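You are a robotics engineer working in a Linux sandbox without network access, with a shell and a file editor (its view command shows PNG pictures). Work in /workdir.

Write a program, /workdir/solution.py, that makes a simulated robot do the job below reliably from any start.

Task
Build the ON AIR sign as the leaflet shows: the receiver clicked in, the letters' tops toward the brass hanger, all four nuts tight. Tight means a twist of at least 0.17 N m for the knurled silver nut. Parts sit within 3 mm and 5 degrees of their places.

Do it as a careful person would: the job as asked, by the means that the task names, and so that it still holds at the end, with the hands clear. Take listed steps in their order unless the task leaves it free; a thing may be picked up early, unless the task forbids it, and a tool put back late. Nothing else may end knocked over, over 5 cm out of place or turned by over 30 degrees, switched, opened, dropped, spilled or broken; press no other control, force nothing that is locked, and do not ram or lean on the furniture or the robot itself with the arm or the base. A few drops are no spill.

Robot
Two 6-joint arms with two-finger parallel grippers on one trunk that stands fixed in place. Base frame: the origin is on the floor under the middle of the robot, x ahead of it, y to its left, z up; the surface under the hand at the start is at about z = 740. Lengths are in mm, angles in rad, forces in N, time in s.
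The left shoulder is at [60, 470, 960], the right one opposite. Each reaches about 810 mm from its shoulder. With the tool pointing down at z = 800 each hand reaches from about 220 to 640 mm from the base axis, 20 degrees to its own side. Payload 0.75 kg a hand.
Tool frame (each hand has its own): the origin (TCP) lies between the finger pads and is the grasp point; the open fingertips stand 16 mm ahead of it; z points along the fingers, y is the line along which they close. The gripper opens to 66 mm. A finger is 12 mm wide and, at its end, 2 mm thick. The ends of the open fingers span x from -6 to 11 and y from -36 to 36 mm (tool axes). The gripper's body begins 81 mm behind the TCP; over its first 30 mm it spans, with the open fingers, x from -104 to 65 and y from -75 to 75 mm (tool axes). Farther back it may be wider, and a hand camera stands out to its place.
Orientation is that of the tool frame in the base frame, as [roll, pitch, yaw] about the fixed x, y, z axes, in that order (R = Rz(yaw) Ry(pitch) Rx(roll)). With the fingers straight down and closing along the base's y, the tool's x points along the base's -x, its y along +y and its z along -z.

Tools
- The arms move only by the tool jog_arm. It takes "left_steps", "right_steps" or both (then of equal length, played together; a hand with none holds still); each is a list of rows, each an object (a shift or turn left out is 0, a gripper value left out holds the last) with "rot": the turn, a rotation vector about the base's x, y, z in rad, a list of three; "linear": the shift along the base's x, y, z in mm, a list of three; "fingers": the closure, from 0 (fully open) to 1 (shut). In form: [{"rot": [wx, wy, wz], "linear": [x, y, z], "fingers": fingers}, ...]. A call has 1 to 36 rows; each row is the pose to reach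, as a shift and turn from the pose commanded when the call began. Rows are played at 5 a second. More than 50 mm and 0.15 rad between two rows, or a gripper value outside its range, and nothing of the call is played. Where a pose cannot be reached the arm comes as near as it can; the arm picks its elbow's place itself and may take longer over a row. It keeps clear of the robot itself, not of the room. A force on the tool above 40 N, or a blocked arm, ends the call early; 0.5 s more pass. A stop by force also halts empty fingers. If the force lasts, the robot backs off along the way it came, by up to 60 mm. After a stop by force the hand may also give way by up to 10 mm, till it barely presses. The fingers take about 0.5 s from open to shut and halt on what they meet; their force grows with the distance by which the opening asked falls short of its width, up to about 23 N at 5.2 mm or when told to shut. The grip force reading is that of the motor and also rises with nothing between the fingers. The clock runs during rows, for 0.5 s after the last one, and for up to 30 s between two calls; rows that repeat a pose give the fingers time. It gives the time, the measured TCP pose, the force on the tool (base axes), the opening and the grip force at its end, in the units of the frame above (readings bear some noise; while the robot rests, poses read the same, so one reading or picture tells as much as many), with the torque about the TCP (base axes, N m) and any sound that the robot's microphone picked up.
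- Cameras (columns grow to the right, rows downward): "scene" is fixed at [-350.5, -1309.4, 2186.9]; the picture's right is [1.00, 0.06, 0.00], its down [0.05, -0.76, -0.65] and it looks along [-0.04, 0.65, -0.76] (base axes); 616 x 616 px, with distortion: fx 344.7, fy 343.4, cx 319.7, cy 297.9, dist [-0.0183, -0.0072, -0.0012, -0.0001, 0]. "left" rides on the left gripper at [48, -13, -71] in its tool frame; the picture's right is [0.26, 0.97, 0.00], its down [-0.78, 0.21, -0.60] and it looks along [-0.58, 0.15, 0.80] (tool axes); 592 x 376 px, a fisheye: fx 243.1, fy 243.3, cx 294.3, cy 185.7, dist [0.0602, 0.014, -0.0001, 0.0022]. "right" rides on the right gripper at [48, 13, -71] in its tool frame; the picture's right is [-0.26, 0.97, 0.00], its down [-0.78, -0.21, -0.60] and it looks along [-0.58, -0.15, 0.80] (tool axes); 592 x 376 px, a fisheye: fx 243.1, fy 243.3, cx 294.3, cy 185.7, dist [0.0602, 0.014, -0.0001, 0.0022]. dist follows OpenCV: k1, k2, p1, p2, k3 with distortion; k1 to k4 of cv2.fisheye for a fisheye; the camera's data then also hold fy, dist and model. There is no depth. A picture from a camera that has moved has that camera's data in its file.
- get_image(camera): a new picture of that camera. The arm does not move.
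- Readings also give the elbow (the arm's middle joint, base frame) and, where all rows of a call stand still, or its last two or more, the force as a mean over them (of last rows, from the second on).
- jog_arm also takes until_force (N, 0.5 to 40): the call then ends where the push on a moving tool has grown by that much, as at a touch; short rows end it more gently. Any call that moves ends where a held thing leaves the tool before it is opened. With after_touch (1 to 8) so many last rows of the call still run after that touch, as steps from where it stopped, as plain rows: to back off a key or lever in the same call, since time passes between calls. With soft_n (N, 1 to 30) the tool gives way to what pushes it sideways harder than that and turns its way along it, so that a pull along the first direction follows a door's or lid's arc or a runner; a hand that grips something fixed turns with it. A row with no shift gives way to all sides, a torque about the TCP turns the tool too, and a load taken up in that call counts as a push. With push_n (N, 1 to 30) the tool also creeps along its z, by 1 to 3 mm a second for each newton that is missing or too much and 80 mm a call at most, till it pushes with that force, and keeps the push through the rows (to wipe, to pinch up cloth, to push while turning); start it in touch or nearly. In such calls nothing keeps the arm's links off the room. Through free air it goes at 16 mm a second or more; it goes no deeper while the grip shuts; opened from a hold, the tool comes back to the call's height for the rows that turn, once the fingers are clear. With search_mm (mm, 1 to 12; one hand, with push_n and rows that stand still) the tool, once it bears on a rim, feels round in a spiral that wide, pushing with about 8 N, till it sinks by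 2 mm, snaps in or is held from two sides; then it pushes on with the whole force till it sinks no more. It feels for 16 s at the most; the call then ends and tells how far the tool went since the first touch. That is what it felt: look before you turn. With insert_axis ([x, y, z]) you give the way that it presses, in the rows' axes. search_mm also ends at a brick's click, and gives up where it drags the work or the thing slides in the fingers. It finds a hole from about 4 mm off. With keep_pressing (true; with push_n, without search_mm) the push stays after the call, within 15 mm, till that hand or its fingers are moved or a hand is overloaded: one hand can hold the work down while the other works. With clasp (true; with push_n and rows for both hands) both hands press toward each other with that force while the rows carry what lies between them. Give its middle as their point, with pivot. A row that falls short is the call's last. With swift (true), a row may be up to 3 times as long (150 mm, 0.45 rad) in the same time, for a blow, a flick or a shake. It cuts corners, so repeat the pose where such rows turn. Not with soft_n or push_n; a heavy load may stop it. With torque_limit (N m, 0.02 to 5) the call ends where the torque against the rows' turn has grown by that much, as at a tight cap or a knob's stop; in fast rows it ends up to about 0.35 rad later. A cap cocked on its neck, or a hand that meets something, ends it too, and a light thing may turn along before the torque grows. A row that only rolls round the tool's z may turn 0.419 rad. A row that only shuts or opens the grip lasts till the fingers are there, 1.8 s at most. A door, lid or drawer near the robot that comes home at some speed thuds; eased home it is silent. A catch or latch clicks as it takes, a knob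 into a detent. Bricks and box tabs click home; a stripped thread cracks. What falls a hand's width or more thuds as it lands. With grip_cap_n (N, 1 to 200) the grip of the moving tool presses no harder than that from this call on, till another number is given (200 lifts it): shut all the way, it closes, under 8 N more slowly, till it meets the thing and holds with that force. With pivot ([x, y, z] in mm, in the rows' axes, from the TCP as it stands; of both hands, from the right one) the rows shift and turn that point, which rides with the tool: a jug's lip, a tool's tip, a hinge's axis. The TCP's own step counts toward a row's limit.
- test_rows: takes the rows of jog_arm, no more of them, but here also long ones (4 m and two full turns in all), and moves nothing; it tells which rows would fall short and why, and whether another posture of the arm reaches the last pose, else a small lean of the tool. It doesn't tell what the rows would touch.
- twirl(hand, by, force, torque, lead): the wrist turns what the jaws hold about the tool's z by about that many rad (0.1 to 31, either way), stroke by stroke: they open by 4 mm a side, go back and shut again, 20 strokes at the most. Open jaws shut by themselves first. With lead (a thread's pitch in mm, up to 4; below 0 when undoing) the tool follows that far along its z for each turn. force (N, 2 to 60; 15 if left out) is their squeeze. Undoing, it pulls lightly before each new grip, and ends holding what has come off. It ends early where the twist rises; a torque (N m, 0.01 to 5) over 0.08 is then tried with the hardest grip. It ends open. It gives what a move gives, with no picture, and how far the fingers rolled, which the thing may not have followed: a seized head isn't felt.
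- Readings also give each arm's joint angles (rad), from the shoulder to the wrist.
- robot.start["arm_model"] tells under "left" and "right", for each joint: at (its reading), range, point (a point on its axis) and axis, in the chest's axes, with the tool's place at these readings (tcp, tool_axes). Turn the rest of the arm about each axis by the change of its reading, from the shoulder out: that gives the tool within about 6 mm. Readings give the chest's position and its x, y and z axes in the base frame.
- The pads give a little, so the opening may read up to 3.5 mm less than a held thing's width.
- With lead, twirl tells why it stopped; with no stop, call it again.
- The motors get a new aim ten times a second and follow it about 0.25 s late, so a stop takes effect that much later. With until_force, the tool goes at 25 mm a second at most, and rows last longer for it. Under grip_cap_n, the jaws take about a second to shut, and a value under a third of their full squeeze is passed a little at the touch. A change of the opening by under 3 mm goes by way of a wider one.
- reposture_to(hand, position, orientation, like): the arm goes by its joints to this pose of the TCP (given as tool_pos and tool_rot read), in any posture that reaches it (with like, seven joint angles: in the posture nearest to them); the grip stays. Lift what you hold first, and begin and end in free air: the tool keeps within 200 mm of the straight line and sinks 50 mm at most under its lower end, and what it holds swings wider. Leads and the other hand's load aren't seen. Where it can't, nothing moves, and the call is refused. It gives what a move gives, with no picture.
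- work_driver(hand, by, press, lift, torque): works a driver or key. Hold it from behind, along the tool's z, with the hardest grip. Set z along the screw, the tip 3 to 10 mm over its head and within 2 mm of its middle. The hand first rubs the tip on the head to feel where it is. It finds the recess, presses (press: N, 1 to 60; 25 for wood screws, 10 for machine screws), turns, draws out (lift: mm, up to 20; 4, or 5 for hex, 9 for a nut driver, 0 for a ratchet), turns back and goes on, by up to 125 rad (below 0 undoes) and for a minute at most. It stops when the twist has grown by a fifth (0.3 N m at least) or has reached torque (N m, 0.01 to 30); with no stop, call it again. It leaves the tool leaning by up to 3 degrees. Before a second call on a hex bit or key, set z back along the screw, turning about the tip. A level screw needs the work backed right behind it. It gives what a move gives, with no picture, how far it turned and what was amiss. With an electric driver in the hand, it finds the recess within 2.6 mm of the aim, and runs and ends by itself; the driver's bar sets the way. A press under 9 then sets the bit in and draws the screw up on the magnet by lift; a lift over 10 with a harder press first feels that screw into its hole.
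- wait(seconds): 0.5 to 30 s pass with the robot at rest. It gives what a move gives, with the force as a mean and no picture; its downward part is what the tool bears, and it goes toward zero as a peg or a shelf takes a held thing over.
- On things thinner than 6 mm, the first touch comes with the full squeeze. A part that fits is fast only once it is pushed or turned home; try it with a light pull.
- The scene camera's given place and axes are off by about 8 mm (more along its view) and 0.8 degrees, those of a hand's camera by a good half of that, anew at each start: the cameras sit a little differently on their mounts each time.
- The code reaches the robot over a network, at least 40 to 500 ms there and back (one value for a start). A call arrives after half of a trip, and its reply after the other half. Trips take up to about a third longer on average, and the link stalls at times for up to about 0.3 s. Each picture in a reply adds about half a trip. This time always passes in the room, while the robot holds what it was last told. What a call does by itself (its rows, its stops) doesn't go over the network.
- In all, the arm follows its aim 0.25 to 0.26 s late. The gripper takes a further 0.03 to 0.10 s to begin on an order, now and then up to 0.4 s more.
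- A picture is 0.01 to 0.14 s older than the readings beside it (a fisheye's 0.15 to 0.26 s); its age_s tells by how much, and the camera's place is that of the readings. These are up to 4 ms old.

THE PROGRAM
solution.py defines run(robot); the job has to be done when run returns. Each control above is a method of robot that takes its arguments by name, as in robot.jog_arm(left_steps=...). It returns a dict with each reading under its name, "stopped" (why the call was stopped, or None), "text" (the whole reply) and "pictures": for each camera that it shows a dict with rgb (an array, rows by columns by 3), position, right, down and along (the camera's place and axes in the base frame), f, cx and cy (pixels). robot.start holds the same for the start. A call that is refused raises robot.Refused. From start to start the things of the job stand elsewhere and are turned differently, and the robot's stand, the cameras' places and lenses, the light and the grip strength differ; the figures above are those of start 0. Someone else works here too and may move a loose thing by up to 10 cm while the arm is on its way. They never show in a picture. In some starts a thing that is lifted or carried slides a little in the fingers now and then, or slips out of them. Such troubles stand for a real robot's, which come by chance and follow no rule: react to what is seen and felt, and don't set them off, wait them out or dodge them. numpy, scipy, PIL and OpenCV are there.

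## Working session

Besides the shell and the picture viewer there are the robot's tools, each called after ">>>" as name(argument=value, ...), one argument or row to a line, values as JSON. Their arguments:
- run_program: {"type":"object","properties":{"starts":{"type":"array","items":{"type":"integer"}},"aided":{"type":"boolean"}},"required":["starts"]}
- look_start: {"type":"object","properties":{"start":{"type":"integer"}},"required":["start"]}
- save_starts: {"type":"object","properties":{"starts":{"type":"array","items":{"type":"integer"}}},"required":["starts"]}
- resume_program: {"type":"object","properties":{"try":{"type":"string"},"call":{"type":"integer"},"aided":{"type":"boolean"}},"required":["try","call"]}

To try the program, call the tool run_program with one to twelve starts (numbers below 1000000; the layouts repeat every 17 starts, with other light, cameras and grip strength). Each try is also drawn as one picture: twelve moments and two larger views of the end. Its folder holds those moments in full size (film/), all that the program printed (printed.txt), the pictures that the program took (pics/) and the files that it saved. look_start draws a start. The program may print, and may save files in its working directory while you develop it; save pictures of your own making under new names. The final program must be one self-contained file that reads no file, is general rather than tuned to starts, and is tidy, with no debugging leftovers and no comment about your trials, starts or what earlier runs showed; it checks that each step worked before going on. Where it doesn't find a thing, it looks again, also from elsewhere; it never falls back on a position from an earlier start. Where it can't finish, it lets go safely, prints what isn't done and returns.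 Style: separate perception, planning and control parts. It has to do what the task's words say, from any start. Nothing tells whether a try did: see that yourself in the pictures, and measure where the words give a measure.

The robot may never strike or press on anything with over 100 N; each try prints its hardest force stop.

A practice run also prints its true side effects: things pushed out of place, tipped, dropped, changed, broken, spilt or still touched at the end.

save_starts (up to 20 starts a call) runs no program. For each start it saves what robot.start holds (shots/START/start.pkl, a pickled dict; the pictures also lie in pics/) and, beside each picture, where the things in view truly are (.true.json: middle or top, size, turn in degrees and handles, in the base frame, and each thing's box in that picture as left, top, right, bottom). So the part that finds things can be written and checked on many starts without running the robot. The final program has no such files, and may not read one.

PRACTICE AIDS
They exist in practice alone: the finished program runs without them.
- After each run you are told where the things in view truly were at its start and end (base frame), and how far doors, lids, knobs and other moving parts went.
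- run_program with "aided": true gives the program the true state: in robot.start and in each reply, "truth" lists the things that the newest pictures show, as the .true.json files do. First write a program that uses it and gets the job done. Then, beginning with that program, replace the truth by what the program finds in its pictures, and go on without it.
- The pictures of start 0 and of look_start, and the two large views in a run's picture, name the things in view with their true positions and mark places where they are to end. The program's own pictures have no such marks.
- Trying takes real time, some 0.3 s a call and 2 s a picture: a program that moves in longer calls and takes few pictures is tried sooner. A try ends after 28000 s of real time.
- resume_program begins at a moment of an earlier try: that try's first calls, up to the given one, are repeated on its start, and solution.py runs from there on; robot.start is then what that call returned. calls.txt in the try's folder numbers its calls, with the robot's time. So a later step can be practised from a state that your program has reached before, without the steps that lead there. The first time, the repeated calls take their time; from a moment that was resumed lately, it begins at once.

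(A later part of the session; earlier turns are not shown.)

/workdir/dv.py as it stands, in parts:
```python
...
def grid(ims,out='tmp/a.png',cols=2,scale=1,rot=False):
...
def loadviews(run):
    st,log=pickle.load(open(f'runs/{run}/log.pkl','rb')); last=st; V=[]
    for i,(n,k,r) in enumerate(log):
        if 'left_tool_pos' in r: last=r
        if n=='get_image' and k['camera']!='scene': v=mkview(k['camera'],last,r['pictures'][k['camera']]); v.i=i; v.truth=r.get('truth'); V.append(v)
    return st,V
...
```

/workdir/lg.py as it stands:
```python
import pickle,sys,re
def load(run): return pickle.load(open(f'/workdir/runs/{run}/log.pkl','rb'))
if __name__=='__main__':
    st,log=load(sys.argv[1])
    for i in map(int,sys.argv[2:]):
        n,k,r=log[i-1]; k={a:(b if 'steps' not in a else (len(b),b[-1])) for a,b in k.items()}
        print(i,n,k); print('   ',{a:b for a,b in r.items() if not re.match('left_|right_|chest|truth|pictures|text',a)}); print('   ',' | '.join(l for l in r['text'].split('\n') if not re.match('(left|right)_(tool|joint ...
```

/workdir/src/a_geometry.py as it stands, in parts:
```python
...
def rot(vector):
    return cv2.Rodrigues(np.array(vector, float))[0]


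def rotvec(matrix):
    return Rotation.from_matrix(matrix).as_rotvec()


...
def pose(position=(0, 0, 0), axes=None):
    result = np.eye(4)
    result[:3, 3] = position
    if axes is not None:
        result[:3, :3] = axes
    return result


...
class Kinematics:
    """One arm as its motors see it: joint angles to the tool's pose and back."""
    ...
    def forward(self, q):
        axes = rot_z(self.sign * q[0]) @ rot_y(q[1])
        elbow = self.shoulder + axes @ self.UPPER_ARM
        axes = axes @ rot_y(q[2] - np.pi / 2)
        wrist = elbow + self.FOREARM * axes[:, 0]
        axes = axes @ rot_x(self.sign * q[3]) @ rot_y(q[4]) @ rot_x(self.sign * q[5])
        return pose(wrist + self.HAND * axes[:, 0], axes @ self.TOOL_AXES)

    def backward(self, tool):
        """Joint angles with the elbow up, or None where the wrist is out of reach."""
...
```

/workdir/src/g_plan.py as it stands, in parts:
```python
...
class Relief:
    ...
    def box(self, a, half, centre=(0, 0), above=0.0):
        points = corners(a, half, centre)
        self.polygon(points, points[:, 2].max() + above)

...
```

```bash
cd /workdir && python lg.py 006_start23 72 74 159 161; cat > t7.py <<'E'
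from dv import *
import sys
run=sys.argv[1]; ids=list(map(int,sys.argv[2:]))
st,V=loadviews(run)
ims=[v.image for v in V if v.i+1 in ids]
print([v.i+1 for v in V if v.i+1 in ids])
grid(ims,cols=2 if len(ims)<7 else 3,scale=1.3 if len(ims)<7 else 1,rot=True)
E
python t7.py 006_start6 50 66 78 92 110 150
```

```text
72 jog_arm {'right_steps': (8, {'linear': [3.0671605352887354, 3.646850140103865, -5.98002746071802], 'rot': [0.00596636788963042, -0.009979277596763507, -0.003179518151259157]}), 'until_force': 10}
    {'stopped': "stopped in row 5 (right hand): the force on the tool changed by as much as was asked; the commanded pose now lies on the row's line, as far along as the tool got", 't': 114.5, "right joints allow a turn about the tool's z of": [3.84, -2.269], 'stopped in row 5 (right hand)': "the force on the tool changed by as much as was asked; the commanded pose now lies on the row's line, as far along as the tool got"}
    t: 114.5 | left_wrist_force: [0.8, 0.4, 0.5] | left_moment: [0.03, 0.05, -0.05] | left_finger_gap: 66.0 | left_finger_force: 0.0 | right_wrist_force: [3.4, 5.0, -2.1] | right_moment: [-0.28, -0.1, -0.05] | right_finger_gap: 22.9 | right_finger_force: 32.6 | right joints allow a turn about the tool's z of: [3.84, -2.269] | stopped in row 5 (right hand): the force on the tool changed by as much as was asked; the commanded pose now lies on the row's line, as far along as the tool got
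74 jog_arm {'right_steps': (3, {}), 'push_n': 20, 'search_mm': 4}
    {'stopped': None, 't': 132.5, "right joints allow a turn about the tool's z of": [3.84, -2.269], 'the right tool went since the first touch': [-0.1, 0.8, -2.3]}
    t: 132.5 | left_wrist_force: [0.9, -0.3, 0.1] | left_mean force: [0.69, 0.02, -0.15] | left_moment: [0.01, 0.03, -0.02] | left_finger_gap: 66.0 | left_finger_force: 0.0 | right_wrist_force: [-11.4, -15.2, 7.1] | right_mean force: [-2.2, -2.17, 6.37] | right_moment: [0.01, -0.35, -0.53] | right_finger_gap: 22.9 | right_finger_force: 32.8 | right joints allow a turn about the tool's z of: [3.84, -2.269] | the right tool went since the first touch: [-0.1, 0.8, -2.3]
159 jog_arm {'left_steps': (8, {'linear': [-3.8218752658954713, 4.051733590091423, -23.98838694938638], 'rot': [0.020405793989371965, 0.013667195669891191, 0.001127877686406571]}), 'until_force': 10}
    {'stopped': "stopped in row 5 (left hand): the force on the tool changed by as much as was asked; the commanded pose now lies on the row's line, as far along as the tool got", 't': 248.2, "left joints allow a turn about the tool's z of": [1.047, -4.887], 'stopped in row 5 (left hand)': "the force on the tool changed by as much as was asked; the commanded pose now lies on the row's line, as far along as the tool got"}
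    t: 248.2 | left_wrist_force: [3.2, -6.4, 2.8] | left_moment: [0.18, 0.1, 0.0] | left_finger_gap: 17.4 | left_finger_force: 33.6 | right_wrist_force: [3.6, 1.2, 0.3] | right_moment: [-0.07, 0.08, 0.08] | right_finger_gap: 65.8 | right_finger_force: 0.0 | left joints allow a turn about the tool's z of: [1.047, -4.887] | stopped in row 5 (left hand): the force on the tool changed by as much as was asked; the commanded pose now lies on the row's line, as far along as the tool got
161 jog_arm {'left_steps': (3, {}), 'push_n': 10, 'search_mm': 4}
    {'stopped': 'stopped in row 3 (left hand): it sank and bears again, or is held from two sides; the commanded pose is now the measured one', 't': 261.8, "left joints allow a turn about the tool's z of": [1.047, -4.887], 'the left tool went since the first touch': [-6.3, 3.9, -56.4], 'stopped in row 3 (left hand)': 'it sank and bears again, or is held from two sides; the commanded pose is now the measured one'}
    t: 261.8 | left_wrist_force: [0.8, -0.5, 0.9] | left_mean force: [-0.6, 1.4, 8.36] | left_moment: [-0.09, -0.02, -0.05] | left_finger_gap: 17.4 | left_finger_force: 33.1 | right_wrist_force: [-0.3, 0.0, -0.3] | right_mean force: [2.12, 0.64, -0.12] | right_moment: [-0.03, 0.03, -0.02] | right_finger_gap: 65.8 | right_finger_force: 0.1 | left joints allow a turn about the tool's z of: [1.047, -4.887] | the left tool went since the first touch: [-6.3, 3.9, -56.4] | stopped in row 3 (left hand): it sank and bears again, or is held from two sides; the commanded pose is now the measured one
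[50, 66, 78, 92, 110, 150]
```

View /workdir/tmp/a.png

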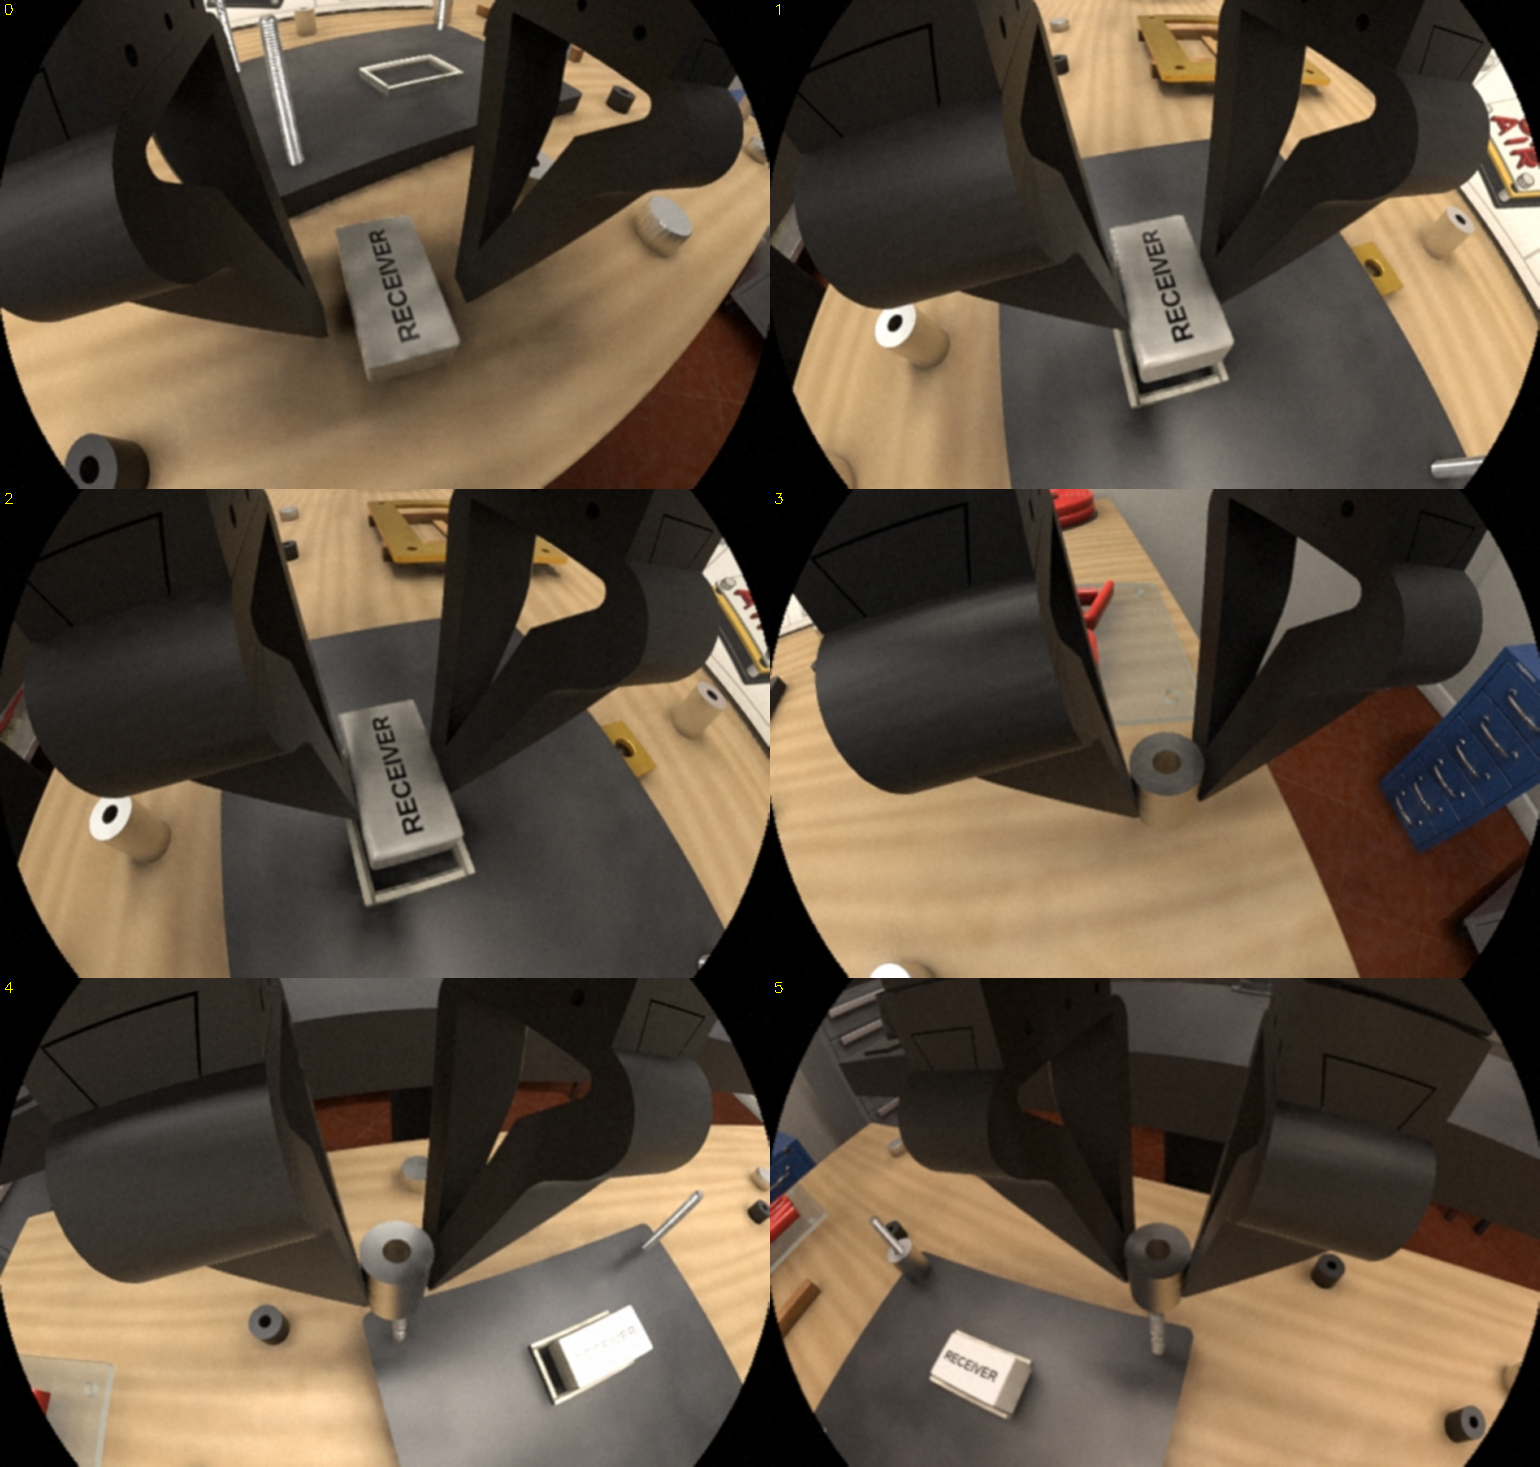

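```bash
cd /workdir && cat > jm.py <<'E'
from dv import *
from lg import load
def meas(r,h): return pose(r[h+'_tool_pos'],Rotation.from_euler('xyz',r[h+'_tool_rot']).as_matrix())
def jac(K,q):
    T=K.forward(q); J=np.zeros((6,6))
    for i in range(6):
        U=K.forward(q+1e-6*np.eye(6)[i]); J[:3,i]=(U[:3,3]-T[:3,3])/1e-3; J[3:,i]=rotvec(U[:3,:3]@T[:3,:3].T)/1e-6
    return J
def series(run,h,off=np.zeros(3),upto=None):
    st,log=load(run); K=Kinematics(h); M=meas(st,h); C=pose(M[:3,3]+off,np.diag([-1.,1,-1])); out=[]
    for i,(n,k,r) in enumerate(log):
        if n=='jog_arm' and h+'_steps' in k:
            if r.get('stopped') or 'push_n' in k or 'until_force' in k: break
            rows=k[h+'_steps']; qs=[K.backward(C)]
            for row in rows:
                D=pose(C[:3,3]+row.get('linear',[0,0,0]),rot(row.get('rot',[0,0,0]))@C[:3,:3]); qs.append(K.backward(D))
            C=D; q=K.backward(meas(r,h)); tau=jac(K,q).T@np.r_[r[h+'_wrist_force'],r[h+'_moment']]
            out.append((i+1,np.array(qs),q,tau,r['t']))
    return out
if __name__=='__main__':
    np.set_printoptions(precision=1,suppress=True,linewidth=220)
    prev=None
    for i,qs,q,tau,t in series('006_start6','right',np.array([0,0,3.])):
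        print('%3d'%i,' '.join('%6.1f'%x for x in 1000*(qs[-1]-qs[0])),'|',' '.join('%6.1f'%x for x in 1000*(q-(prev if prev is not None else q))),'| e',' '.join('%5.1f'%x for x in 1000*(qs[-1]-q)),'| tau',' '.join('%5.2f'%x for x in tau)); prev=q
E
python jm.py
```

```text
  2 -268.2 -270.3  753.0   52.7 -362.0 -283.6 |    0.0    0.0    0.0    0.0    0.0    0.0 | e  -1.4 -11.0  11.3   4.0 -17.8   3.0 | tau  0.16 -0.30 -2.61  0.26 -1.31  0.10
 23    8.8   22.8  -20.6   -8.2   -6.8   10.3 |    1.2   10.3   -2.3   -4.4  -12.2    7.4 | e   6.2   1.5  -7.0   0.1 -12.4   5.9 | tau -0.02  0.57  2.61 -0.13  1.34 -0.09
 25  493.1  277.9 -311.7   22.8  -29.5  482.5 |  492.1  284.9 -313.9   19.3  -28.4  474.6 | e   7.2  -5.6  -4.8   3.7 -13.4  13.8 | tau  0.10  0.53  2.89 -0.27  1.54 -0.14
 27  261.6  422.3 -620.5   15.2  181.7  275.7 |  264.5  420.5 -618.9   15.6  179.2  284.8 | e   4.4  -3.8  -6.5   3.2 -10.9   4.7 | tau -0.09  1.12  3.58 -0.31  2.21 -0.13
 29 -132.6  295.9 -485.3  -65.8  147.8 -1018.3 | -123.5  309.3 -499.4  -63.5  156.5 -1007.7 | e  -4.8 -17.2   7.6   1.0 -19.7  -5.9 | tau  0.59  2.29  4.37  0.29  3.23  0.13
 31   -9.7 -308.6  590.2 -108.9 -376.1  726.4 |   -9.3 -292.7  589.0 -110.6 -385.9  717.1 | e  -5.3 -33.0   8.8   2.7  -9.9   3.4 | tau  0.25 -0.05 -3.23  0.01 -2.37 -0.05
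 33  -91.8  144.0 -287.8    6.9  -70.8 -395.3 |  -92.0  119.1 -270.5    9.8  -67.2 -390.9 | e  -5.0  -8.2  -8.5  -0.1 -13.5  -0.9 | tau  0.08  0.54  3.55  0.14  2.78  0.08
 35 -304.1 -157.5  216.9  -18.4  -64.6    9.5 | -305.0 -134.5  202.0  -15.0  -65.8    5.2 | e  -4.2 -31.1   6.3  -3.5 -12.3   3.4 | tau  0.84  0.19 -3.11  0.16 -2.39  0.04
 37  -25.5  -30.5   11.8  227.0  269.1 -1301.4 |  -25.9  -32.7   14.0  219.1  265.1 -1292.5 | e  -3.7 -28.8   4.1   4.5  -8.3  -5.5 | tau -0.20 -0.37 -3.63  0.10 -2.60  0.06
 39 -303.3  -54.0   91.7 -173.2  -86.4 1142.6 | -303.2  -51.3   86.6 -167.1  -83.8 1124.2 | e  -3.9 -31.5   9.3  -1.6 -10.9  12.9 | tau  0.08  0.10 -3.17 -0.11 -2.37 -0.08
 41   37.4 -320.4  452.2   46.7  -48.9   36.5 |   29.7 -331.4  454.5   41.2  -51.1   44.9 | e   3.8 -20.5   7.0   3.9  -8.7   4.6 | tau  0.14 -0.24 -2.97 -0.03 -1.94 -0.09
 43  991.3  747.4 -792.2  -59.0   43.9 1174.3 |  989.5  727.1 -776.6  -52.7   40.4 1169.8 | e   5.5  -0.2  -8.5  -2.3  -5.2   9.0 | tau  0.13 -1.67 -0.97  0.05 -0.04 -0.00
 45   -4.5   62.4   22.7   21.5  -82.4  -15.4 |   -0.2   60.6   24.6   15.1  -86.5   -7.1 | e   1.2   1.5 -10.4   4.0  -1.1   0.8 | tau -0.04 -1.67 -1.39 -0.08 -0.43  0.06
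 47   -3.0   45.8   -9.7    6.2  -48.7   -8.1 |    0.3   49.7   -8.4    4.3  -43.6   -5.1 | e  -2.0  -2.4 -11.7   5.9  -6.2  -2.2 | tau -0.04  0.02  1.72 -0.00  1.47  0.04
 48   -3.4  -17.5   -0.8    3.0    5.2   -3.5 |   -0.4   -0.8    0.6    7.2    4.5   -5.8 | e  -5.0 -19.2 -13.1   1.7  -5.5   0.2 | tau -0.20  1.07  0.13 -0.02 -0.27  0.04
 49   -2.9   -2.1   -1.1   -4.4   -5.0    5.0 |   -3.1    0.6   -2.6    0.3    1.1   -1.3 | e  -4.8 -21.8 -11.6  -3.0 -11.5   6.4 | tau  0.26  1.99  1.99  0.17  0.91  0.02
 51    0.0    0.0    0.0    0.0    0.0    0.0 |   -0.2   -0.2   -1.3   -1.7   -6.0    0.5 | e  -4.6 -21.6 -10.3  -1.3  -5.6   5.9 | tau  0.39 -0.49 -0.74  0.13 -0.39 -0.05
 52    0.1  -56.2  -18.9   -0.1   78.1   -0.0 |   -0.9  -41.7  -19.0   -3.1   83.7    1.6 | e  -3.6 -36.1 -10.1   1.8 -11.1   4.4 | tau -0.01  2.74  1.14  0.04 -0.26 -0.02
 54 -258.1   59.6 -107.1   54.8  141.5 -2143.9 | -257.0   27.5 -118.5   56.6  137.6 -2138.0 | e  -4.7  -4.0   1.4  -0.0  -7.1  -1.5 | tau -0.36 -2.32 -1.82  0.01 -0.52  0.07
 56   12.6  -30.8  137.5  -53.0 -167.2   24.0 |    6.3  -17.8  133.3  -50.9 -160.7   15.4 | e   1.5 -17.0   5.6  -2.1 -13.7   7.1 | tau -0.30 -3.33 -4.24 -0.25 -2.03 -0.03
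 57    5.9  -13.0    5.3   -1.8   -6.6    8.5 |    3.0   -2.4    4.7   -8.2   -9.0    5.6 | e   4.4 -27.5   6.1   4.3 -11.2  10.0 | tau  0.05 -1.57 -3.81 -0.22 -2.46 -0.11
 58    2.9  -10.4    0.2    6.4    5.4    3.0 |    3.0   -1.8    2.7    6.4    4.9    6.1 | e   4.4 -36.1   3.6   4.3 -10.7   6.8 | tau  0.23  0.58 -1.91 -0.11 -1.81 -0.13
 60    6.0  -12.4    6.8  -16.0  -15.4   10.5 |    5.5  -11.1    0.1   -9.7   -8.8   11.7 | e   4.8 -37.4  10.3  -2.0 -17.3   5.6 | tau -0.14 -0.17 -3.55 -0.07 -2.81 -0.04
 61   -1.0   -1.3    5.3    1.4   -2.8   -6.2 |    0.7   -3.3    9.9   -1.8   -8.0   -0.2 | e   3.1 -35.4   5.7   1.1 -12.1  -0.3 | tau -0.14  0.02 -3.67 -0.01 -2.98  0.09
 63   -7.8   21.2  -23.1   10.1   15.2  -13.6 |    0.8    0.0   -9.1    4.7   14.9  -10.7 | e  -5.5 -14.3  -8.3   6.5 -11.8  -3.2 | tau  0.05  1.60  3.01  0.06  1.80  0.07
 64   -6.2    6.5   -6.0    5.5    0.9   -3.4 |   -8.2   -0.8   -1.8   10.8   -3.5   -5.6 | e  -3.5  -7.0 -12.5   1.2  -7.5  -1.0 | tau  0.27  1.19  3.35  0.10  2.36  0.05
 65    5.0    7.1   -4.1   -5.5    4.3    4.9 |   -0.2    3.0   -3.4   -4.6    1.8   -0.4 | e   1.7  -2.9 -13.2   0.3  -5.0   4.3 | tau -0.16  0.40  2.02 -0.04  1.57 -0.05
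 67   -0.5    3.4    1.3    9.3   -7.2   -9.0 |    0.1    0.3    0.6    6.1   -8.2   -5.3 | e   1.2   0.3 -12.5   3.5  -4.0   0.6 | tau  0.23  0.06  0.96  0.13  0.81  0.10
 68   -1.0    3.8    0.8    2.0    5.8    0.6 |    0.1    5.1    1.8    2.7    5.1   -0.2 | e   0.1  -1.0 -13.5   2.8  -3.3   1.3 | tau  0.01  0.35  2.22 -0.06  1.68 -0.04
 69   -1.2   -1.1   -1.2   -0.7    0.7    0.7 |   -0.4    3.0   -2.7    0.9    4.6    0.1 | e  -0.7  -5.1 -12.1   1.2  -7.3   1.9 | tau  0.02  0.82  3.49  0.00  2.52  0.02
 71    4.6  -17.6   14.3   -9.7   -4.3   15.0 |   -0.1    0.4    2.2   -7.4   -5.8    9.2 | e   4.0 -23.2   0.0  -1.1  -5.8   7.7 | tau -0.28 -0.91 -3.11 -0.13 -2.17 -0.03
 72    1.4   -5.0   -1.0   -0.4    5.2    1.0 |    0.5   -0.7    1.3    0.3    6.5    0.2 | e   4.8 -27.4  -2.4  -1.8  -7.0   8.5 | tau -0.05  0.95 -0.97 -0.02 -1.28 -0.05
 73    0.8   -3.5  -14.7   -0.8   -4.8    0.8 |    3.2   -1.0   -5.5   -5.0   -1.7    4.4 | e   2.4 -29.9 -11.6   2.4 -10.0   4.9 | tau -0.09  2.21  1.11 -0.12  0.05 -0.08
```

```bash
cd /workdir && ls runs | tr '\n' ' '; ls; cat > t8.py <<'E'
from jm import *
for run in ['003_start0','004_start0','004_start1','002_start0']:
    try: st,log=load(run)
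    except Exception as e: print(run,e); continue
    print(run,len(log),[n[:3] for n,k,r in log][:10])
E
python t8.py
```

```text
002_start0 003_start10 003_start16 003_start3 003_start6 004_start10 004_start6 005_start0 005_start1 005_start11 005_start12 005_start13 005_start15 005_start2 005_start4 005_start5 005_start7 005_start8 005_start9 006_start23 006_start6 NOTES.md
an2.py
ba2.py
ba3.py
ba4.py
board.py
board2.py
build.sh
cal.py
data.py
dv.py
edge.py
explib.py
fing.py
frame.py
jm.py
kin.py
lay.py
lg.py
old
pics
runs
shots
solution.py
src
start0
t1.py
t2.py
t3.py
t4.py
t5.py
t6.py
t7.py
tmp
view.py
x1.py
x2.py
003_start0 [Errno 2] No such file or directory: '/workdir/runs/003_start0/log.pkl'
004_start0 [Errno 2] No such file or directory: '/workdir/runs/004_start0/log.pkl'
004_start1 [Errno 2] No such file or directory: '/workdir/runs/004_start1/log.pkl'
002_start0 55 ['jog', 'get', 'jog', 'jog', 'get', 'jog', 'jog', 'get', 'jog', 'get']
```

```bash
cd /workdir && cat > t8.py <<'E'
from jm import *
for run in ['004_start6']:
    st,log=load(run); print(len(log))
    for h in ['right']:
        prev=None
        S=series(run,h,np.array([0,0,3.]))
        for i,qs,q,tau,t in S[:75]:
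            r=log[i-1][2]
            print('%3d %2d %5.1f'%(i,len(qs)-1,t),' '.join('%6.1f'%x for x in 1000*(qs[-1]-qs[0])),'|',' '.join('%6.1f'%x for x in 1000*(q-(prev if prev is not None else q))),'| e',' '.join('%5.1f'%x for x in 1000*(qs[-1]-q)),'|',r[h+'_wrist_force'],r[h+'_moment']); prev=q
E
python t8.py
```

```text
129
  2 14   5.4  328.0  598.0 -216.9    7.2 -401.8 -170.9 |    0.0    0.0    0.0    0.0    0.0    0.0 | e   3.2  -8.3  -7.9   0.2 -11.7  -2.6 | [-7.3, -9.0, 1.0] [-0.11, 0.05, -0.04]
  3  1   6.3    4.0    4.0   -3.8    3.9   -4.2    4.0 |    2.8    3.2   -6.2    0.5   -1.5   -0.4 | e   4.5  -7.5  -5.5   3.6 -14.4   1.8 | [-7.3, -8.8, 2.1] [-0.08, 0.01, -0.01]
  4  1   7.4    4.0    4.0   -3.8    3.9   -4.2    4.0 |    5.7    4.2   -6.9   -0.2   -0.5    1.7 | e   2.8  -7.7  -2.4   7.7 -18.1   4.1 | [-4.5, -6.9, 0.6] [-0.1, 0.01, 0.13]
  5  1   8.3    4.0    4.0   -3.8    3.9   -4.2    4.0 |    2.6    3.3   -0.9    7.0   -4.9   -0.0 | e   4.3  -7.1  -5.3   4.6 -17.3   8.2 | [-6.6, -9.7, 0.2] [-0.04, -0.06, 0.12]
  6  1   9.2    4.0    4.0   -3.8    3.9   -4.2    4.0 |    6.1    4.6   -5.5    0.0   -4.6    6.0 | e   2.3  -7.7  -3.6   8.5 -16.9   6.2 | [-6.8, -9.6, 0.8] [-0.08, -0.02, 0.1]
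  7  1  10.2    4.0    4.0   -3.8    3.9   -4.2    4.0 |    3.7    5.0   -2.9    6.1   -1.3    8.4 | e   2.6  -8.8  -4.5   6.4 -19.8   1.9 | [-7.1, -9.6, 0.1] [-0.13, -0.02, 0.12]
  8  1  11.2    4.0    4.0   -3.8    3.9   -4.2    4.0 |    2.0    4.9   -5.2    7.0   -7.8    1.3 | e   4.7  -9.7  -3.2   3.3 -16.2   4.6 | [-3.3, -4.9, 1.0] [-0.04, 0.08, 0.08]
  9  1  12.3    4.0    4.0   -3.8    3.9   -4.2    4.0 |    2.7    1.3   -0.5    4.9   -8.3    2.6 | e   6.1  -7.0  -6.5   2.3 -12.1   6.1 | [-2.6, -4.3, 2.7] [-0.11, 0.01, 0.04]
 10  1  13.2    4.0    4.0   -3.8    3.9   -4.2    4.0 |    7.8    3.2    0.3    0.3   -2.7    5.6 | e   2.3  -6.2 -10.6   6.0 -13.5   4.5 | [-6.7, -10.4, 0.8] [0.0, -0.01, 0.05]
 15  1  21.1   -4.0   -4.0    3.8   -3.9    4.2   -4.0 |    1.2    1.2   -2.8   -1.3   -1.2    1.7 | e  -3.0 -11.4  -4.0   3.3  -8.2  -1.2 | [2.0, 1.7, 0.9] [-0.01, 0.0, -0.02]
 16  1  22.1   -4.0   -4.0    3.8   -3.9    4.2   -4.0 |   -3.9    0.1    2.4   -1.5   -0.6   -3.4 | e  -3.1 -15.4  -2.5   0.8  -3.4  -1.9 | [5.4, 7.3, 0.3] [0.02, 0.09, -0.08]
 17  1  23.2   -4.0   -4.0    3.8   -3.9    4.2   -4.0 |   -2.5   -0.1    0.2   -8.3   12.9   -3.1 | e  -4.6 -19.3   1.1   5.2 -12.2  -2.8 | [1.4, 3.0, -0.4] [0.05, 0.03, -0.04]
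 18  1  24.1   -4.0   -4.0    3.8   -3.9    4.2   -4.0 |   -5.7    0.5    4.8   -0.1   -3.0   -4.8 | e  -2.9 -23.8   0.1   1.3  -5.0  -2.1 | [6.5, 9.7, -1.1] [-0.12, 0.01, -0.05]
 19  1  25.1   -4.0   -4.0    3.8   -3.9    4.2   -4.0 |   -1.9   -1.1    3.5   -2.4    8.3   -2.8 | e  -5.1 -26.6   0.5  -0.2  -9.2  -3.3 | [3.6, 5.8, -1.1] [0.11, 0.01, -0.11]
 20  1  26.0   -4.0   -4.0    3.8   -3.9    4.2   -4.0 |   -7.5   -0.2   -0.8   -0.0    1.1   -6.5 | e  -1.6 -30.5   5.1  -4.1  -6.1  -0.8 | [8.5, 11.1, -2.7] [0.1, 0.0, -0.08]
 21  1  27.0   -4.0   -4.0    3.8   -3.9    4.2   -4.0 |   -1.4   -3.1    2.0   -8.2    9.5   -6.3 | e  -4.2 -31.4   6.9   0.1 -11.4   1.5 | [7.5, 9.1, -3.4] [0.11, -0.03, -0.13]
 22  1  27.9   -4.0   -4.0    3.8   -3.9    4.2   -4.0 |   -5.6   -5.8    8.4   -2.1   -1.9   -3.8 | e  -2.7 -29.5   2.3  -1.8  -5.3   1.3 | [8.6, 11.1, -3.1] [0.0, 0.1, -0.15]
 23  1  28.8   -4.0   -4.0    3.8   -3.9    4.2   -4.0 |   -1.2   -1.5    1.4   -8.4    8.4   -1.2 | e  -5.5 -32.0   4.8   2.7  -9.6  -1.5 | [4.1, 7.2, -3.4] [0.13, -0.02, -0.07]
 24  1  29.7   -4.0   -4.0    3.8   -3.9    4.2   -4.0 |   -5.4   -6.6    5.6   -0.8   -0.8   -2.1 | e  -4.2 -29.4   3.1  -0.4  -4.6  -3.5 | [8.2, 10.3, -1.6] [0.01, 0.08, -0.07]
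 25  1  30.7   -4.0   -4.0    3.8   -3.9    4.2   -4.0 |   -4.0    0.8   -1.1   -2.2   18.1   -3.4 | e  -4.2 -34.1   8.0  -2.2 -18.5  -4.2 | [0.8, 0.8, -3.9] [0.07, -0.01, -0.1]
 26  1  31.6   -4.0   -4.0    3.8   -3.9    4.2   -4.0 |   -5.8   -2.3   -0.2   -0.3   -0.7   -6.6 | e  -2.5 -35.8  12.0  -5.8 -13.7  -1.6 | [8.5, 10.4, -3.0] [-0.02, 0.08, -0.1]
 27  1  32.6   -4.0   -4.0    3.8   -3.9    4.2   -4.0 |   -4.2   -6.4    7.4   -5.0   -1.5   -6.4 | e  -2.4 -33.3   8.5  -4.7  -8.0   0.8 | [8.8, 10.1, -2.3] [0.01, 0.03, -0.1]
 28  1  33.5   -4.0   -4.0    3.8   -3.9    4.2   -4.0 |   -1.1   -3.0    4.6   -8.4    6.4   -0.3 | e  -5.3 -34.3   7.7  -0.2 -10.2  -2.9 | [7.1, 8.9, -2.8] [0.12, -0.02, -0.09]
 29  1  34.4   -4.0   -4.0    3.8   -3.9    4.2   -4.0 |   -7.2   -8.8    8.0   -0.1    0.8   -3.2 | e  -2.1 -29.5   3.5  -4.0  -6.8  -3.8 | [9.2, 10.2, -2.2] [-0.02, 0.06, -0.09]
 30  1  35.4   -4.0   -4.0    3.8   -3.9    4.2   -4.0 |   -0.5   -3.2    1.3   -8.8    6.5   -6.7 | e  -5.7 -30.3   6.1   0.8  -9.2  -1.1 | [7.9, 10.2, -2.3] [0.11, -0.02, -0.11]
 35  1  43.3    4.0    4.0   -3.8    3.9   -4.2    4.0 |   -1.6   -2.8    3.3    0.6    1.4   -1.8 | e  -0.0 -23.5  -1.1   4.1 -14.7   4.7 | [-0.5, -0.4, -2.0] [0.1, -0.01, -0.02]
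 36  1  44.2    4.0    4.0   -3.8    3.9   -4.2    4.0 |   -0.4   -0.8    0.1    5.7   -5.3   -0.3 | e   4.4 -18.8  -5.0   2.3 -13.6   9.0 | [0.1, 0.2, -2.2] [-0.09, -0.02, 0.02]
 37  1  45.2    4.0    4.0   -3.8    3.9   -4.2    4.0 |    3.8    0.4   -0.3    0.7  -10.8    3.8 | e   4.7 -15.2  -8.5   5.5  -7.0   9.2 | [0.1, -0.8, -0.4] [-0.08, 0.0, 0.09]
 38  1  46.1    4.0    4.0   -3.8    3.9   -4.2    4.0 |    6.9    0.1   -2.7    0.5    0.5    6.7 | e   1.9 -11.3  -9.6   8.9 -11.7   6.6 | [-5.9, -8.2, -0.3] [-0.04, -0.05, 0.12]
 39  1  47.0    4.0    4.0   -3.8    3.9   -4.2    4.0 |    4.4   -0.2   -0.6    4.8   -8.0    9.8 | e   1.5  -7.2 -12.8   8.1  -7.8   0.8 | [-5.3, -5.9, -0.4] [-0.04, -0.02, 0.13]
 40  1  48.0    4.0    4.0   -3.8    3.9   -4.2    4.0 |    2.3    4.5  -11.8    6.8    4.0    1.8 | e   3.3  -7.8  -4.8   5.2 -16.0   3.0 | [-8.0, -9.0, 0.2] [0.02, -0.08, 0.05]
 41  1  48.9    4.0    4.0   -3.8    3.9   -4.2    4.0 |    2.9    2.4   -2.9    1.9   -3.3    1.3 | e   4.4  -6.2  -5.7   7.2 -16.8   5.7 | [-7.2, -9.2, 0.2] [-0.07, 0.0, 0.11]
 42  1  49.8    4.0    4.0   -3.8    3.9   -4.2    4.0 |    3.5    6.9   -8.2    5.7   -1.7    2.5 | e   5.0  -9.1  -1.3   5.5 -19.3   7.3 | [-5.3, -7.0, 0.4] [-0.09, -0.01, 0.1]
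 43  2  51.0   40.5   39.7  -38.3   39.4  -41.7   40.3 |   47.9   35.0  -28.8   42.6  -48.1   43.1 | e  -2.4  -4.4 -10.8   2.2 -12.8   4.5 | [-6.8, -9.1, 1.0] [-0.08, -0.02, 0.05]
 44  2  52.1  -40.5  -39.7   38.3  -39.4   41.7  -40.3 |  -43.0  -13.1   23.5  -36.6   36.9  -35.4 | e   0.1 -31.0   3.9  -0.5  -8.0  -0.4 | [8.6, 8.6, -2.2] [0.06, -0.01, -0.11]
 45 18  56.4    0.0    0.0    0.0    0.0    0.0    0.0 |   -0.4   -9.9    5.9   -1.5    6.7   -1.8 | e   0.5 -21.1  -2.0   1.0 -14.7   1.5 | [-0.3, -1.1, -1.0] [-0.07, -0.06, -0.07]
 46  2  57.6  -40.5  -39.7   38.2  -39.4   41.7  -40.3 |  -40.4  -36.7   40.4  -37.7   29.1  -34.7 | e   0.5 -24.1  -4.2  -0.7  -2.1  -4.1 | [8.5, 9.7, -2.0] [0.07, -0.05, -0.11]
 47  2  58.7   40.5   39.7  -38.2   39.4  -41.7   40.3 |   38.0   11.2  -19.8   38.4  -34.0   27.1 | e   2.9   4.5 -22.6   0.2  -9.8   9.1 | [-8.0, -9.5, 0.8] [-0.13, 0.01, 0.16]
 48 18  63.1    0.0    0.0    0.0    0.0    0.0    0.0 |    4.9   19.8  -25.0    0.4    6.1    9.8 | e  -2.1 -15.4   2.5  -0.2 -15.9  -0.7 | [-4.0, -4.0, 0.1] [0.02, 0.0, -0.09]
 49  2  64.2   40.5   39.7  -38.3   39.4  -41.7   40.3 |   37.1   35.7  -37.1   34.9  -36.3   28.4 | e   1.3 -11.3   1.3   4.3 -21.3  11.1 | [-7.4, -9.4, -0.4] [-0.09, -0.06, 0.15]
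 50  2  65.3  -40.5  -39.7   38.3  -39.4   41.7  -40.3 |  -43.4  -14.2   20.3  -34.3   38.8  -33.0 | e   4.3 -36.8  19.2  -0.8 -18.4   3.9 | [8.8, 11.1, -2.4] [0.12, -0.01, -0.13]
 51 14  68.8    0.0    0.0    0.0    0.0    0.0    0.0 |    3.8  -12.8   20.1   -3.6   -7.1    0.0 | e   0.5 -24.0  -0.9   2.8 -11.3   3.8 | [3.2, 3.1, -2.4] [0.08, 0.04, 0.03]
 52  2  70.0  -40.5  -39.7   38.2  -39.4   41.7  -40.3 |  -37.7  -37.2   36.6  -36.0   34.8  -34.7 | e  -2.3 -26.6   0.7  -0.6  -4.4  -1.8 | [8.6, 9.6, -1.7] [0.11, 0.0, -0.09]
 53  2  71.1   40.5   39.7  -38.2   39.4  -41.7   40.3 |   36.8   18.8  -28.9   38.5  -32.5   26.9 | e   1.4  -5.6  -8.6   0.3 -13.6  11.6 | [-8.1, -9.2, 0.2] [-0.11, 0.0, 0.12]
 54 14  74.6    0.0    0.0    0.0    0.0    0.0    0.0 |    2.2    9.8  -10.9   -3.8   -2.9    7.6 | e  -0.8 -15.4   2.2   4.1 -10.7   4.0 | [-0.2, 1.1, 0.1] [0.01, -0.04, -0.04]
 55  2  75.8   40.5   39.7  -38.3   39.4  -41.7   40.3 |   41.3   28.1  -21.9   40.5  -44.1   39.1 | e  -1.6  -3.8 -14.1   3.0  -8.3   5.2 | [-6.8, -8.2, 1.4] [-0.11, 0.01, 0.08]
 56  2  76.9  -40.5  -39.7   38.3  -39.4   41.7  -40.3 |  -44.0  -10.5   18.7  -30.7   42.3  -37.4 | e   1.8 -33.0   5.4  -5.7  -8.9   2.3 | [8.3, 10.9, -3.4] [0.1, 0.0, -0.13]
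 57 32  84.0    0.0    0.0    0.0    0.0    0.0    0.0 |    1.5  -14.4   -0.2   -6.3    5.0   -2.1 | e   0.3 -18.7   5.6   0.6 -13.9   4.4 | [2.0, 3.1, -0.1] [-0.07, -0.05, -0.05]
 58  2  85.1  -40.5  -39.7   38.2  -39.4   41.7  -40.3 |  -41.4  -27.2   38.9  -36.9   35.6  -36.2 | e   1.2 -31.2   4.9  -1.9  -7.7   0.3 | [8.7, 8.8, -2.7] [0.11, -0.03, -0.1]
 59  2  86.3   40.5   39.7  -38.2   39.4  -41.7   40.3 |   40.7    7.7  -10.8   37.3  -43.2   31.4 | e   1.0   0.9 -22.6   0.2  -6.2   9.2 | [-6.9, -9.5, 0.4] [-0.12, -0.05, 0.15]
 60 32  93.4    0.0    0.0    0.0    0.0    0.0    0.0 |   -0.7   18.0  -16.1   -1.3    3.8    6.7 | e   1.7 -17.2  -6.5   1.5 -10.0   2.5 | [-3.0, -2.9, -1.7] [-0.04, 0.01, 0.01]
 61  2  94.6   40.5   39.7  -38.3   39.4  -41.7   40.3 |   43.9   24.9  -29.5   36.7  -40.4   36.3 | e  -1.8  -2.3 -15.3   4.1 -11.3   6.5 | [-6.9, -9.1, 0.8] [-0.1, -0.03, 0.14]
 62  2  95.7  -40.5  -39.7   38.3  -39.4   41.7  -40.3 |  -46.6  -11.1   16.6  -28.6   41.9  -36.9 | e   4.3 -31.0   6.3  -6.7 -11.5   3.1 | [8.5, 10.2, -2.7] [0.11, 0.0, -0.07]
 63 18 100.0    0.0    0.0    0.0    0.0    0.0    0.0 |    5.0  -15.2    8.2   -5.7    1.6   -2.9 | e  -0.7 -15.7  -1.9  -0.9 -13.1   6.0 | [-4.8, -5.2, -0.4] [0.11, -0.02, -0.06]
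 64  2 101.1  -40.5  -39.7   38.2  -39.4   41.7  -40.3 |  -38.3  -24.8   31.2  -41.6   34.0  -30.4 | e  -2.8 -30.7   5.1   1.3  -5.4  -4.0 | [9.0, 9.0, -2.3] [0.13, 0.01, -0.1]
 65  2 102.3   40.5   39.7  -38.2   39.4  -41.7   40.3 |   35.6   11.1  -17.7   38.0  -36.9   24.9 | e   2.1  -2.1 -15.4   2.7 -10.2  11.4 | [-7.7, -8.7, 1.4] [-0.11, 0.0, 0.08]
 66 18 106.6    0.0    0.0    0.0    0.0    0.0    0.0 |    0.3   13.4  -11.5    1.3    4.1    5.8 | e   1.8 -15.4  -3.9   1.4 -14.3   5.6 | [-6.0, -6.2, -1.2] [0.08, 0.03, 0.06]
 67 14 110.1 -251.9 -529.4  993.0   10.3 -461.2 -262.3 | -243.3 -533.6  984.0    4.4 -461.1 -246.7 | e  -6.8 -11.3   5.1   7.3 -14.3 -10.0 | [6.3, 4.7, -2.9] [-0.1, 0.05, -0.03]
 68  1 111.1    4.1    4.1   -3.9    4.0   -4.2    4.1 |   -0.8    0.5   -0.2    3.0   -0.5   -2.0 | e  -1.9  -7.7   1.4   8.4 -18.0  -3.9 | [2.3, 1.3, -1.0] [-0.09, 0.04, -0.03]
 69  1 112.0    4.1    4.1   -3.9    4.0   -4.2    4.1 |    0.8    0.6   -0.8    9.1   -8.6   -2.1 | e   1.4  -4.2  -1.7   3.3 -13.7   2.2 | [1.3, 0.0, -0.7] [-0.08, 0.05, -0.04]
 70  1 112.9    4.1    4.1   -3.9    4.0   -4.2    4.1 |    0.3   -0.5    0.8    0.9   -4.4   -0.4 | e   5.3   0.3  -6.4   6.4 -13.5   6.8 | [-0.6, -1.7, -0.2] [-0.08, 0.01, 0.07]
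 71  1 113.8    4.1    4.1   -3.9    4.0   -4.2    4.1 |    6.2   -0.6   -0.6    0.9   -1.1   12.5 | e   3.2   5.0  -9.7   9.5 -16.6  -1.7 | [-3.2, -2.9, 0.2] [-0.11, 0.07, 0.13]
 72  1 114.8    4.1    4.1   -3.9    4.0   -4.2    4.1 |    7.7    5.9   -5.6   -0.3   -1.4    7.9 | e  -0.4   3.1  -7.9  13.8 -19.4  -5.5 | [-4.7, -4.6, 1.2] [-0.08, 0.01, 0.13]
 73  1 115.7    4.1    4.1   -3.9    4.0   -4.2    4.1 |    1.0    1.9   -1.9   12.1   -8.1   -3.2 | e   2.7   5.3  -9.9   5.7 -15.5   1.8 | [-5.2, -4.0, 1.3] [-0.09, 0.01, -0.03]
 74  1 116.6    4.1    4.1   -3.9    4.0   -4.2    4.1 |    5.3    4.3   -6.2    0.4   -3.3    2.9 | e   1.5   5.0  -7.6   9.3 -16.4   3.0 | [-5.0, -4.8, 1.3] [-0.07, 0.0, 0.11]
 75  1 117.5    4.1    4.1   -3.9    4.0   -4.2    4.1 |    1.0    6.4   -6.7   11.8   -0.9   -0.9 | e   4.6   2.7  -4.7   1.5 -19.6   8.0 | [-4.8, -4.8, 1.0] [-0.04, -0.03, 0.15]
 79  1 125.1   -4.1   -4.1    3.9   -4.0    4.2   -4.1 |    2.2    2.6   -4.8   -1.7    2.3    3.6 | e  -1.7  -4.0   4.0  -0.7 -17.7   0.3 | [-0.1, 0.9, -0.7] [0.05, -0.09, 0.01]
 80  1 126.2   -4.1   -4.1    3.9   -4.0    4.2   -4.1 |   -4.1   -1.3    4.4   -1.1   -3.7   -8.3 | e  -1.7  -6.7   3.5  -3.6  -9.9   4.6 | [4.4, 4.2, -1.8] [0.02, 0.05, -0.11]
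 81  1 127.1   -4.1   -4.1    3.9   -4.0    4.2   -4.1 |   -2.1   -1.1    4.3   -5.1    1.2    1.8 | e  -3.7  -9.7   3.0  -2.5  -6.9  -1.3 | [5.5, 5.2, -3.5] [0.03, 0.01, -0.11]
 82  1 128.0   -4.1   -4.1    3.9   -4.0    4.2   -4.1 |   -3.8    0.1    0.4   -8.1   12.4   -1.3 | e  -4.1 -13.9   6.5   1.7 -15.1  -4.1 | [3.8, 4.6, -3.3] [0.02, 0.07, -0.08]
 83  1 129.0   -4.1   -4.1    3.9   -4.0    4.2   -4.1 |   -4.7   -5.6    4.8   -0.3   -1.0   -6.6 | e  -3.4 -12.4   5.6  -2.0  -9.8  -1.6 | [5.1, 5.0, -2.9] [0.01, 0.02, -0.13]
 84  1 129.9   -4.1   -4.1    3.9   -4.0    4.2   -4.1 |   -2.3   -7.8    7.8   -4.3    0.4   -5.0 | e  -5.3  -8.7   1.7  -1.7  -6.1  -0.7 | [4.9, 4.6, -4.1] [0.1, -0.02, -0.16]
 85  1 130.9   -4.1   -4.1    3.9   -4.0    4.2   -4.1 |   -7.3   -2.5   -0.0   -4.5   12.0   -5.8 | e  -2.1 -10.3   5.6  -1.2 -13.9   1.0 | [5.3, 3.1, -3.3] [0.04, 0.0, 0.02]
 86  1 131.8   -4.1   -4.1    3.9   -4.0    4.2   -4.1 |   -1.4   -3.8    4.5   -4.2    0.7   -3.3 | e  -4.8 -10.5   4.9  -0.9 -10.4   0.1 | [5.8, 5.0, -2.6] [0.03, 0.02, -0.04]
 87  1 132.8   -4.1   -4.1    3.9   -4.0    4.2   -4.1 |   -6.7   -1.7    1.5   -2.1    6.5   -7.1 | e  -2.2 -12.9   7.4  -2.8 -12.7   3.2 | [5.8, 4.4, -4.7] [0.08, -0.01, -0.06]
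```

```bash
cd /workdir && cat > t7.py <<'E'
from dv import *
import sys
def crops(run,ids,box=(220,110,380,270)):
    st,V=loadviews(run)
    return [(255*(v.image[box[1]:box[3],box[0]:box[2]]/255)**.75) for v in V if v.i+1 in ids]
if __name__=='__main__':
    ims=crops('006_start6',[89,92,110,112,126,129,150,155],(215,80,375,240))
    st,V=loadviews('006_start23'); print([v.i+1 for v in V])
    ims+=crops('006_start23',[114,116,160,162],(215,80,375,240))
    grid(ims,cols=4,scale=2.4,rot=True)
E
python t7.py
```

```text
[4, 6, 8, 10, 12, 14, 16, 18, 20, 22, 24, 26, 28, 30, 32, 34, 36, 38, 40, 42, 44, 46, 50, 53, 55, 59, 63, 67, 71, 73, 75, 79, 81, 83, 87, 90, 92, 96, 99, 103, 107, 111, 116, 118, 122, 125, 127, 131, 134, 136, 139, 143, 147, 151, 155, 160, 162, 164, 168, 170, 172, 176, 178, 180]
```

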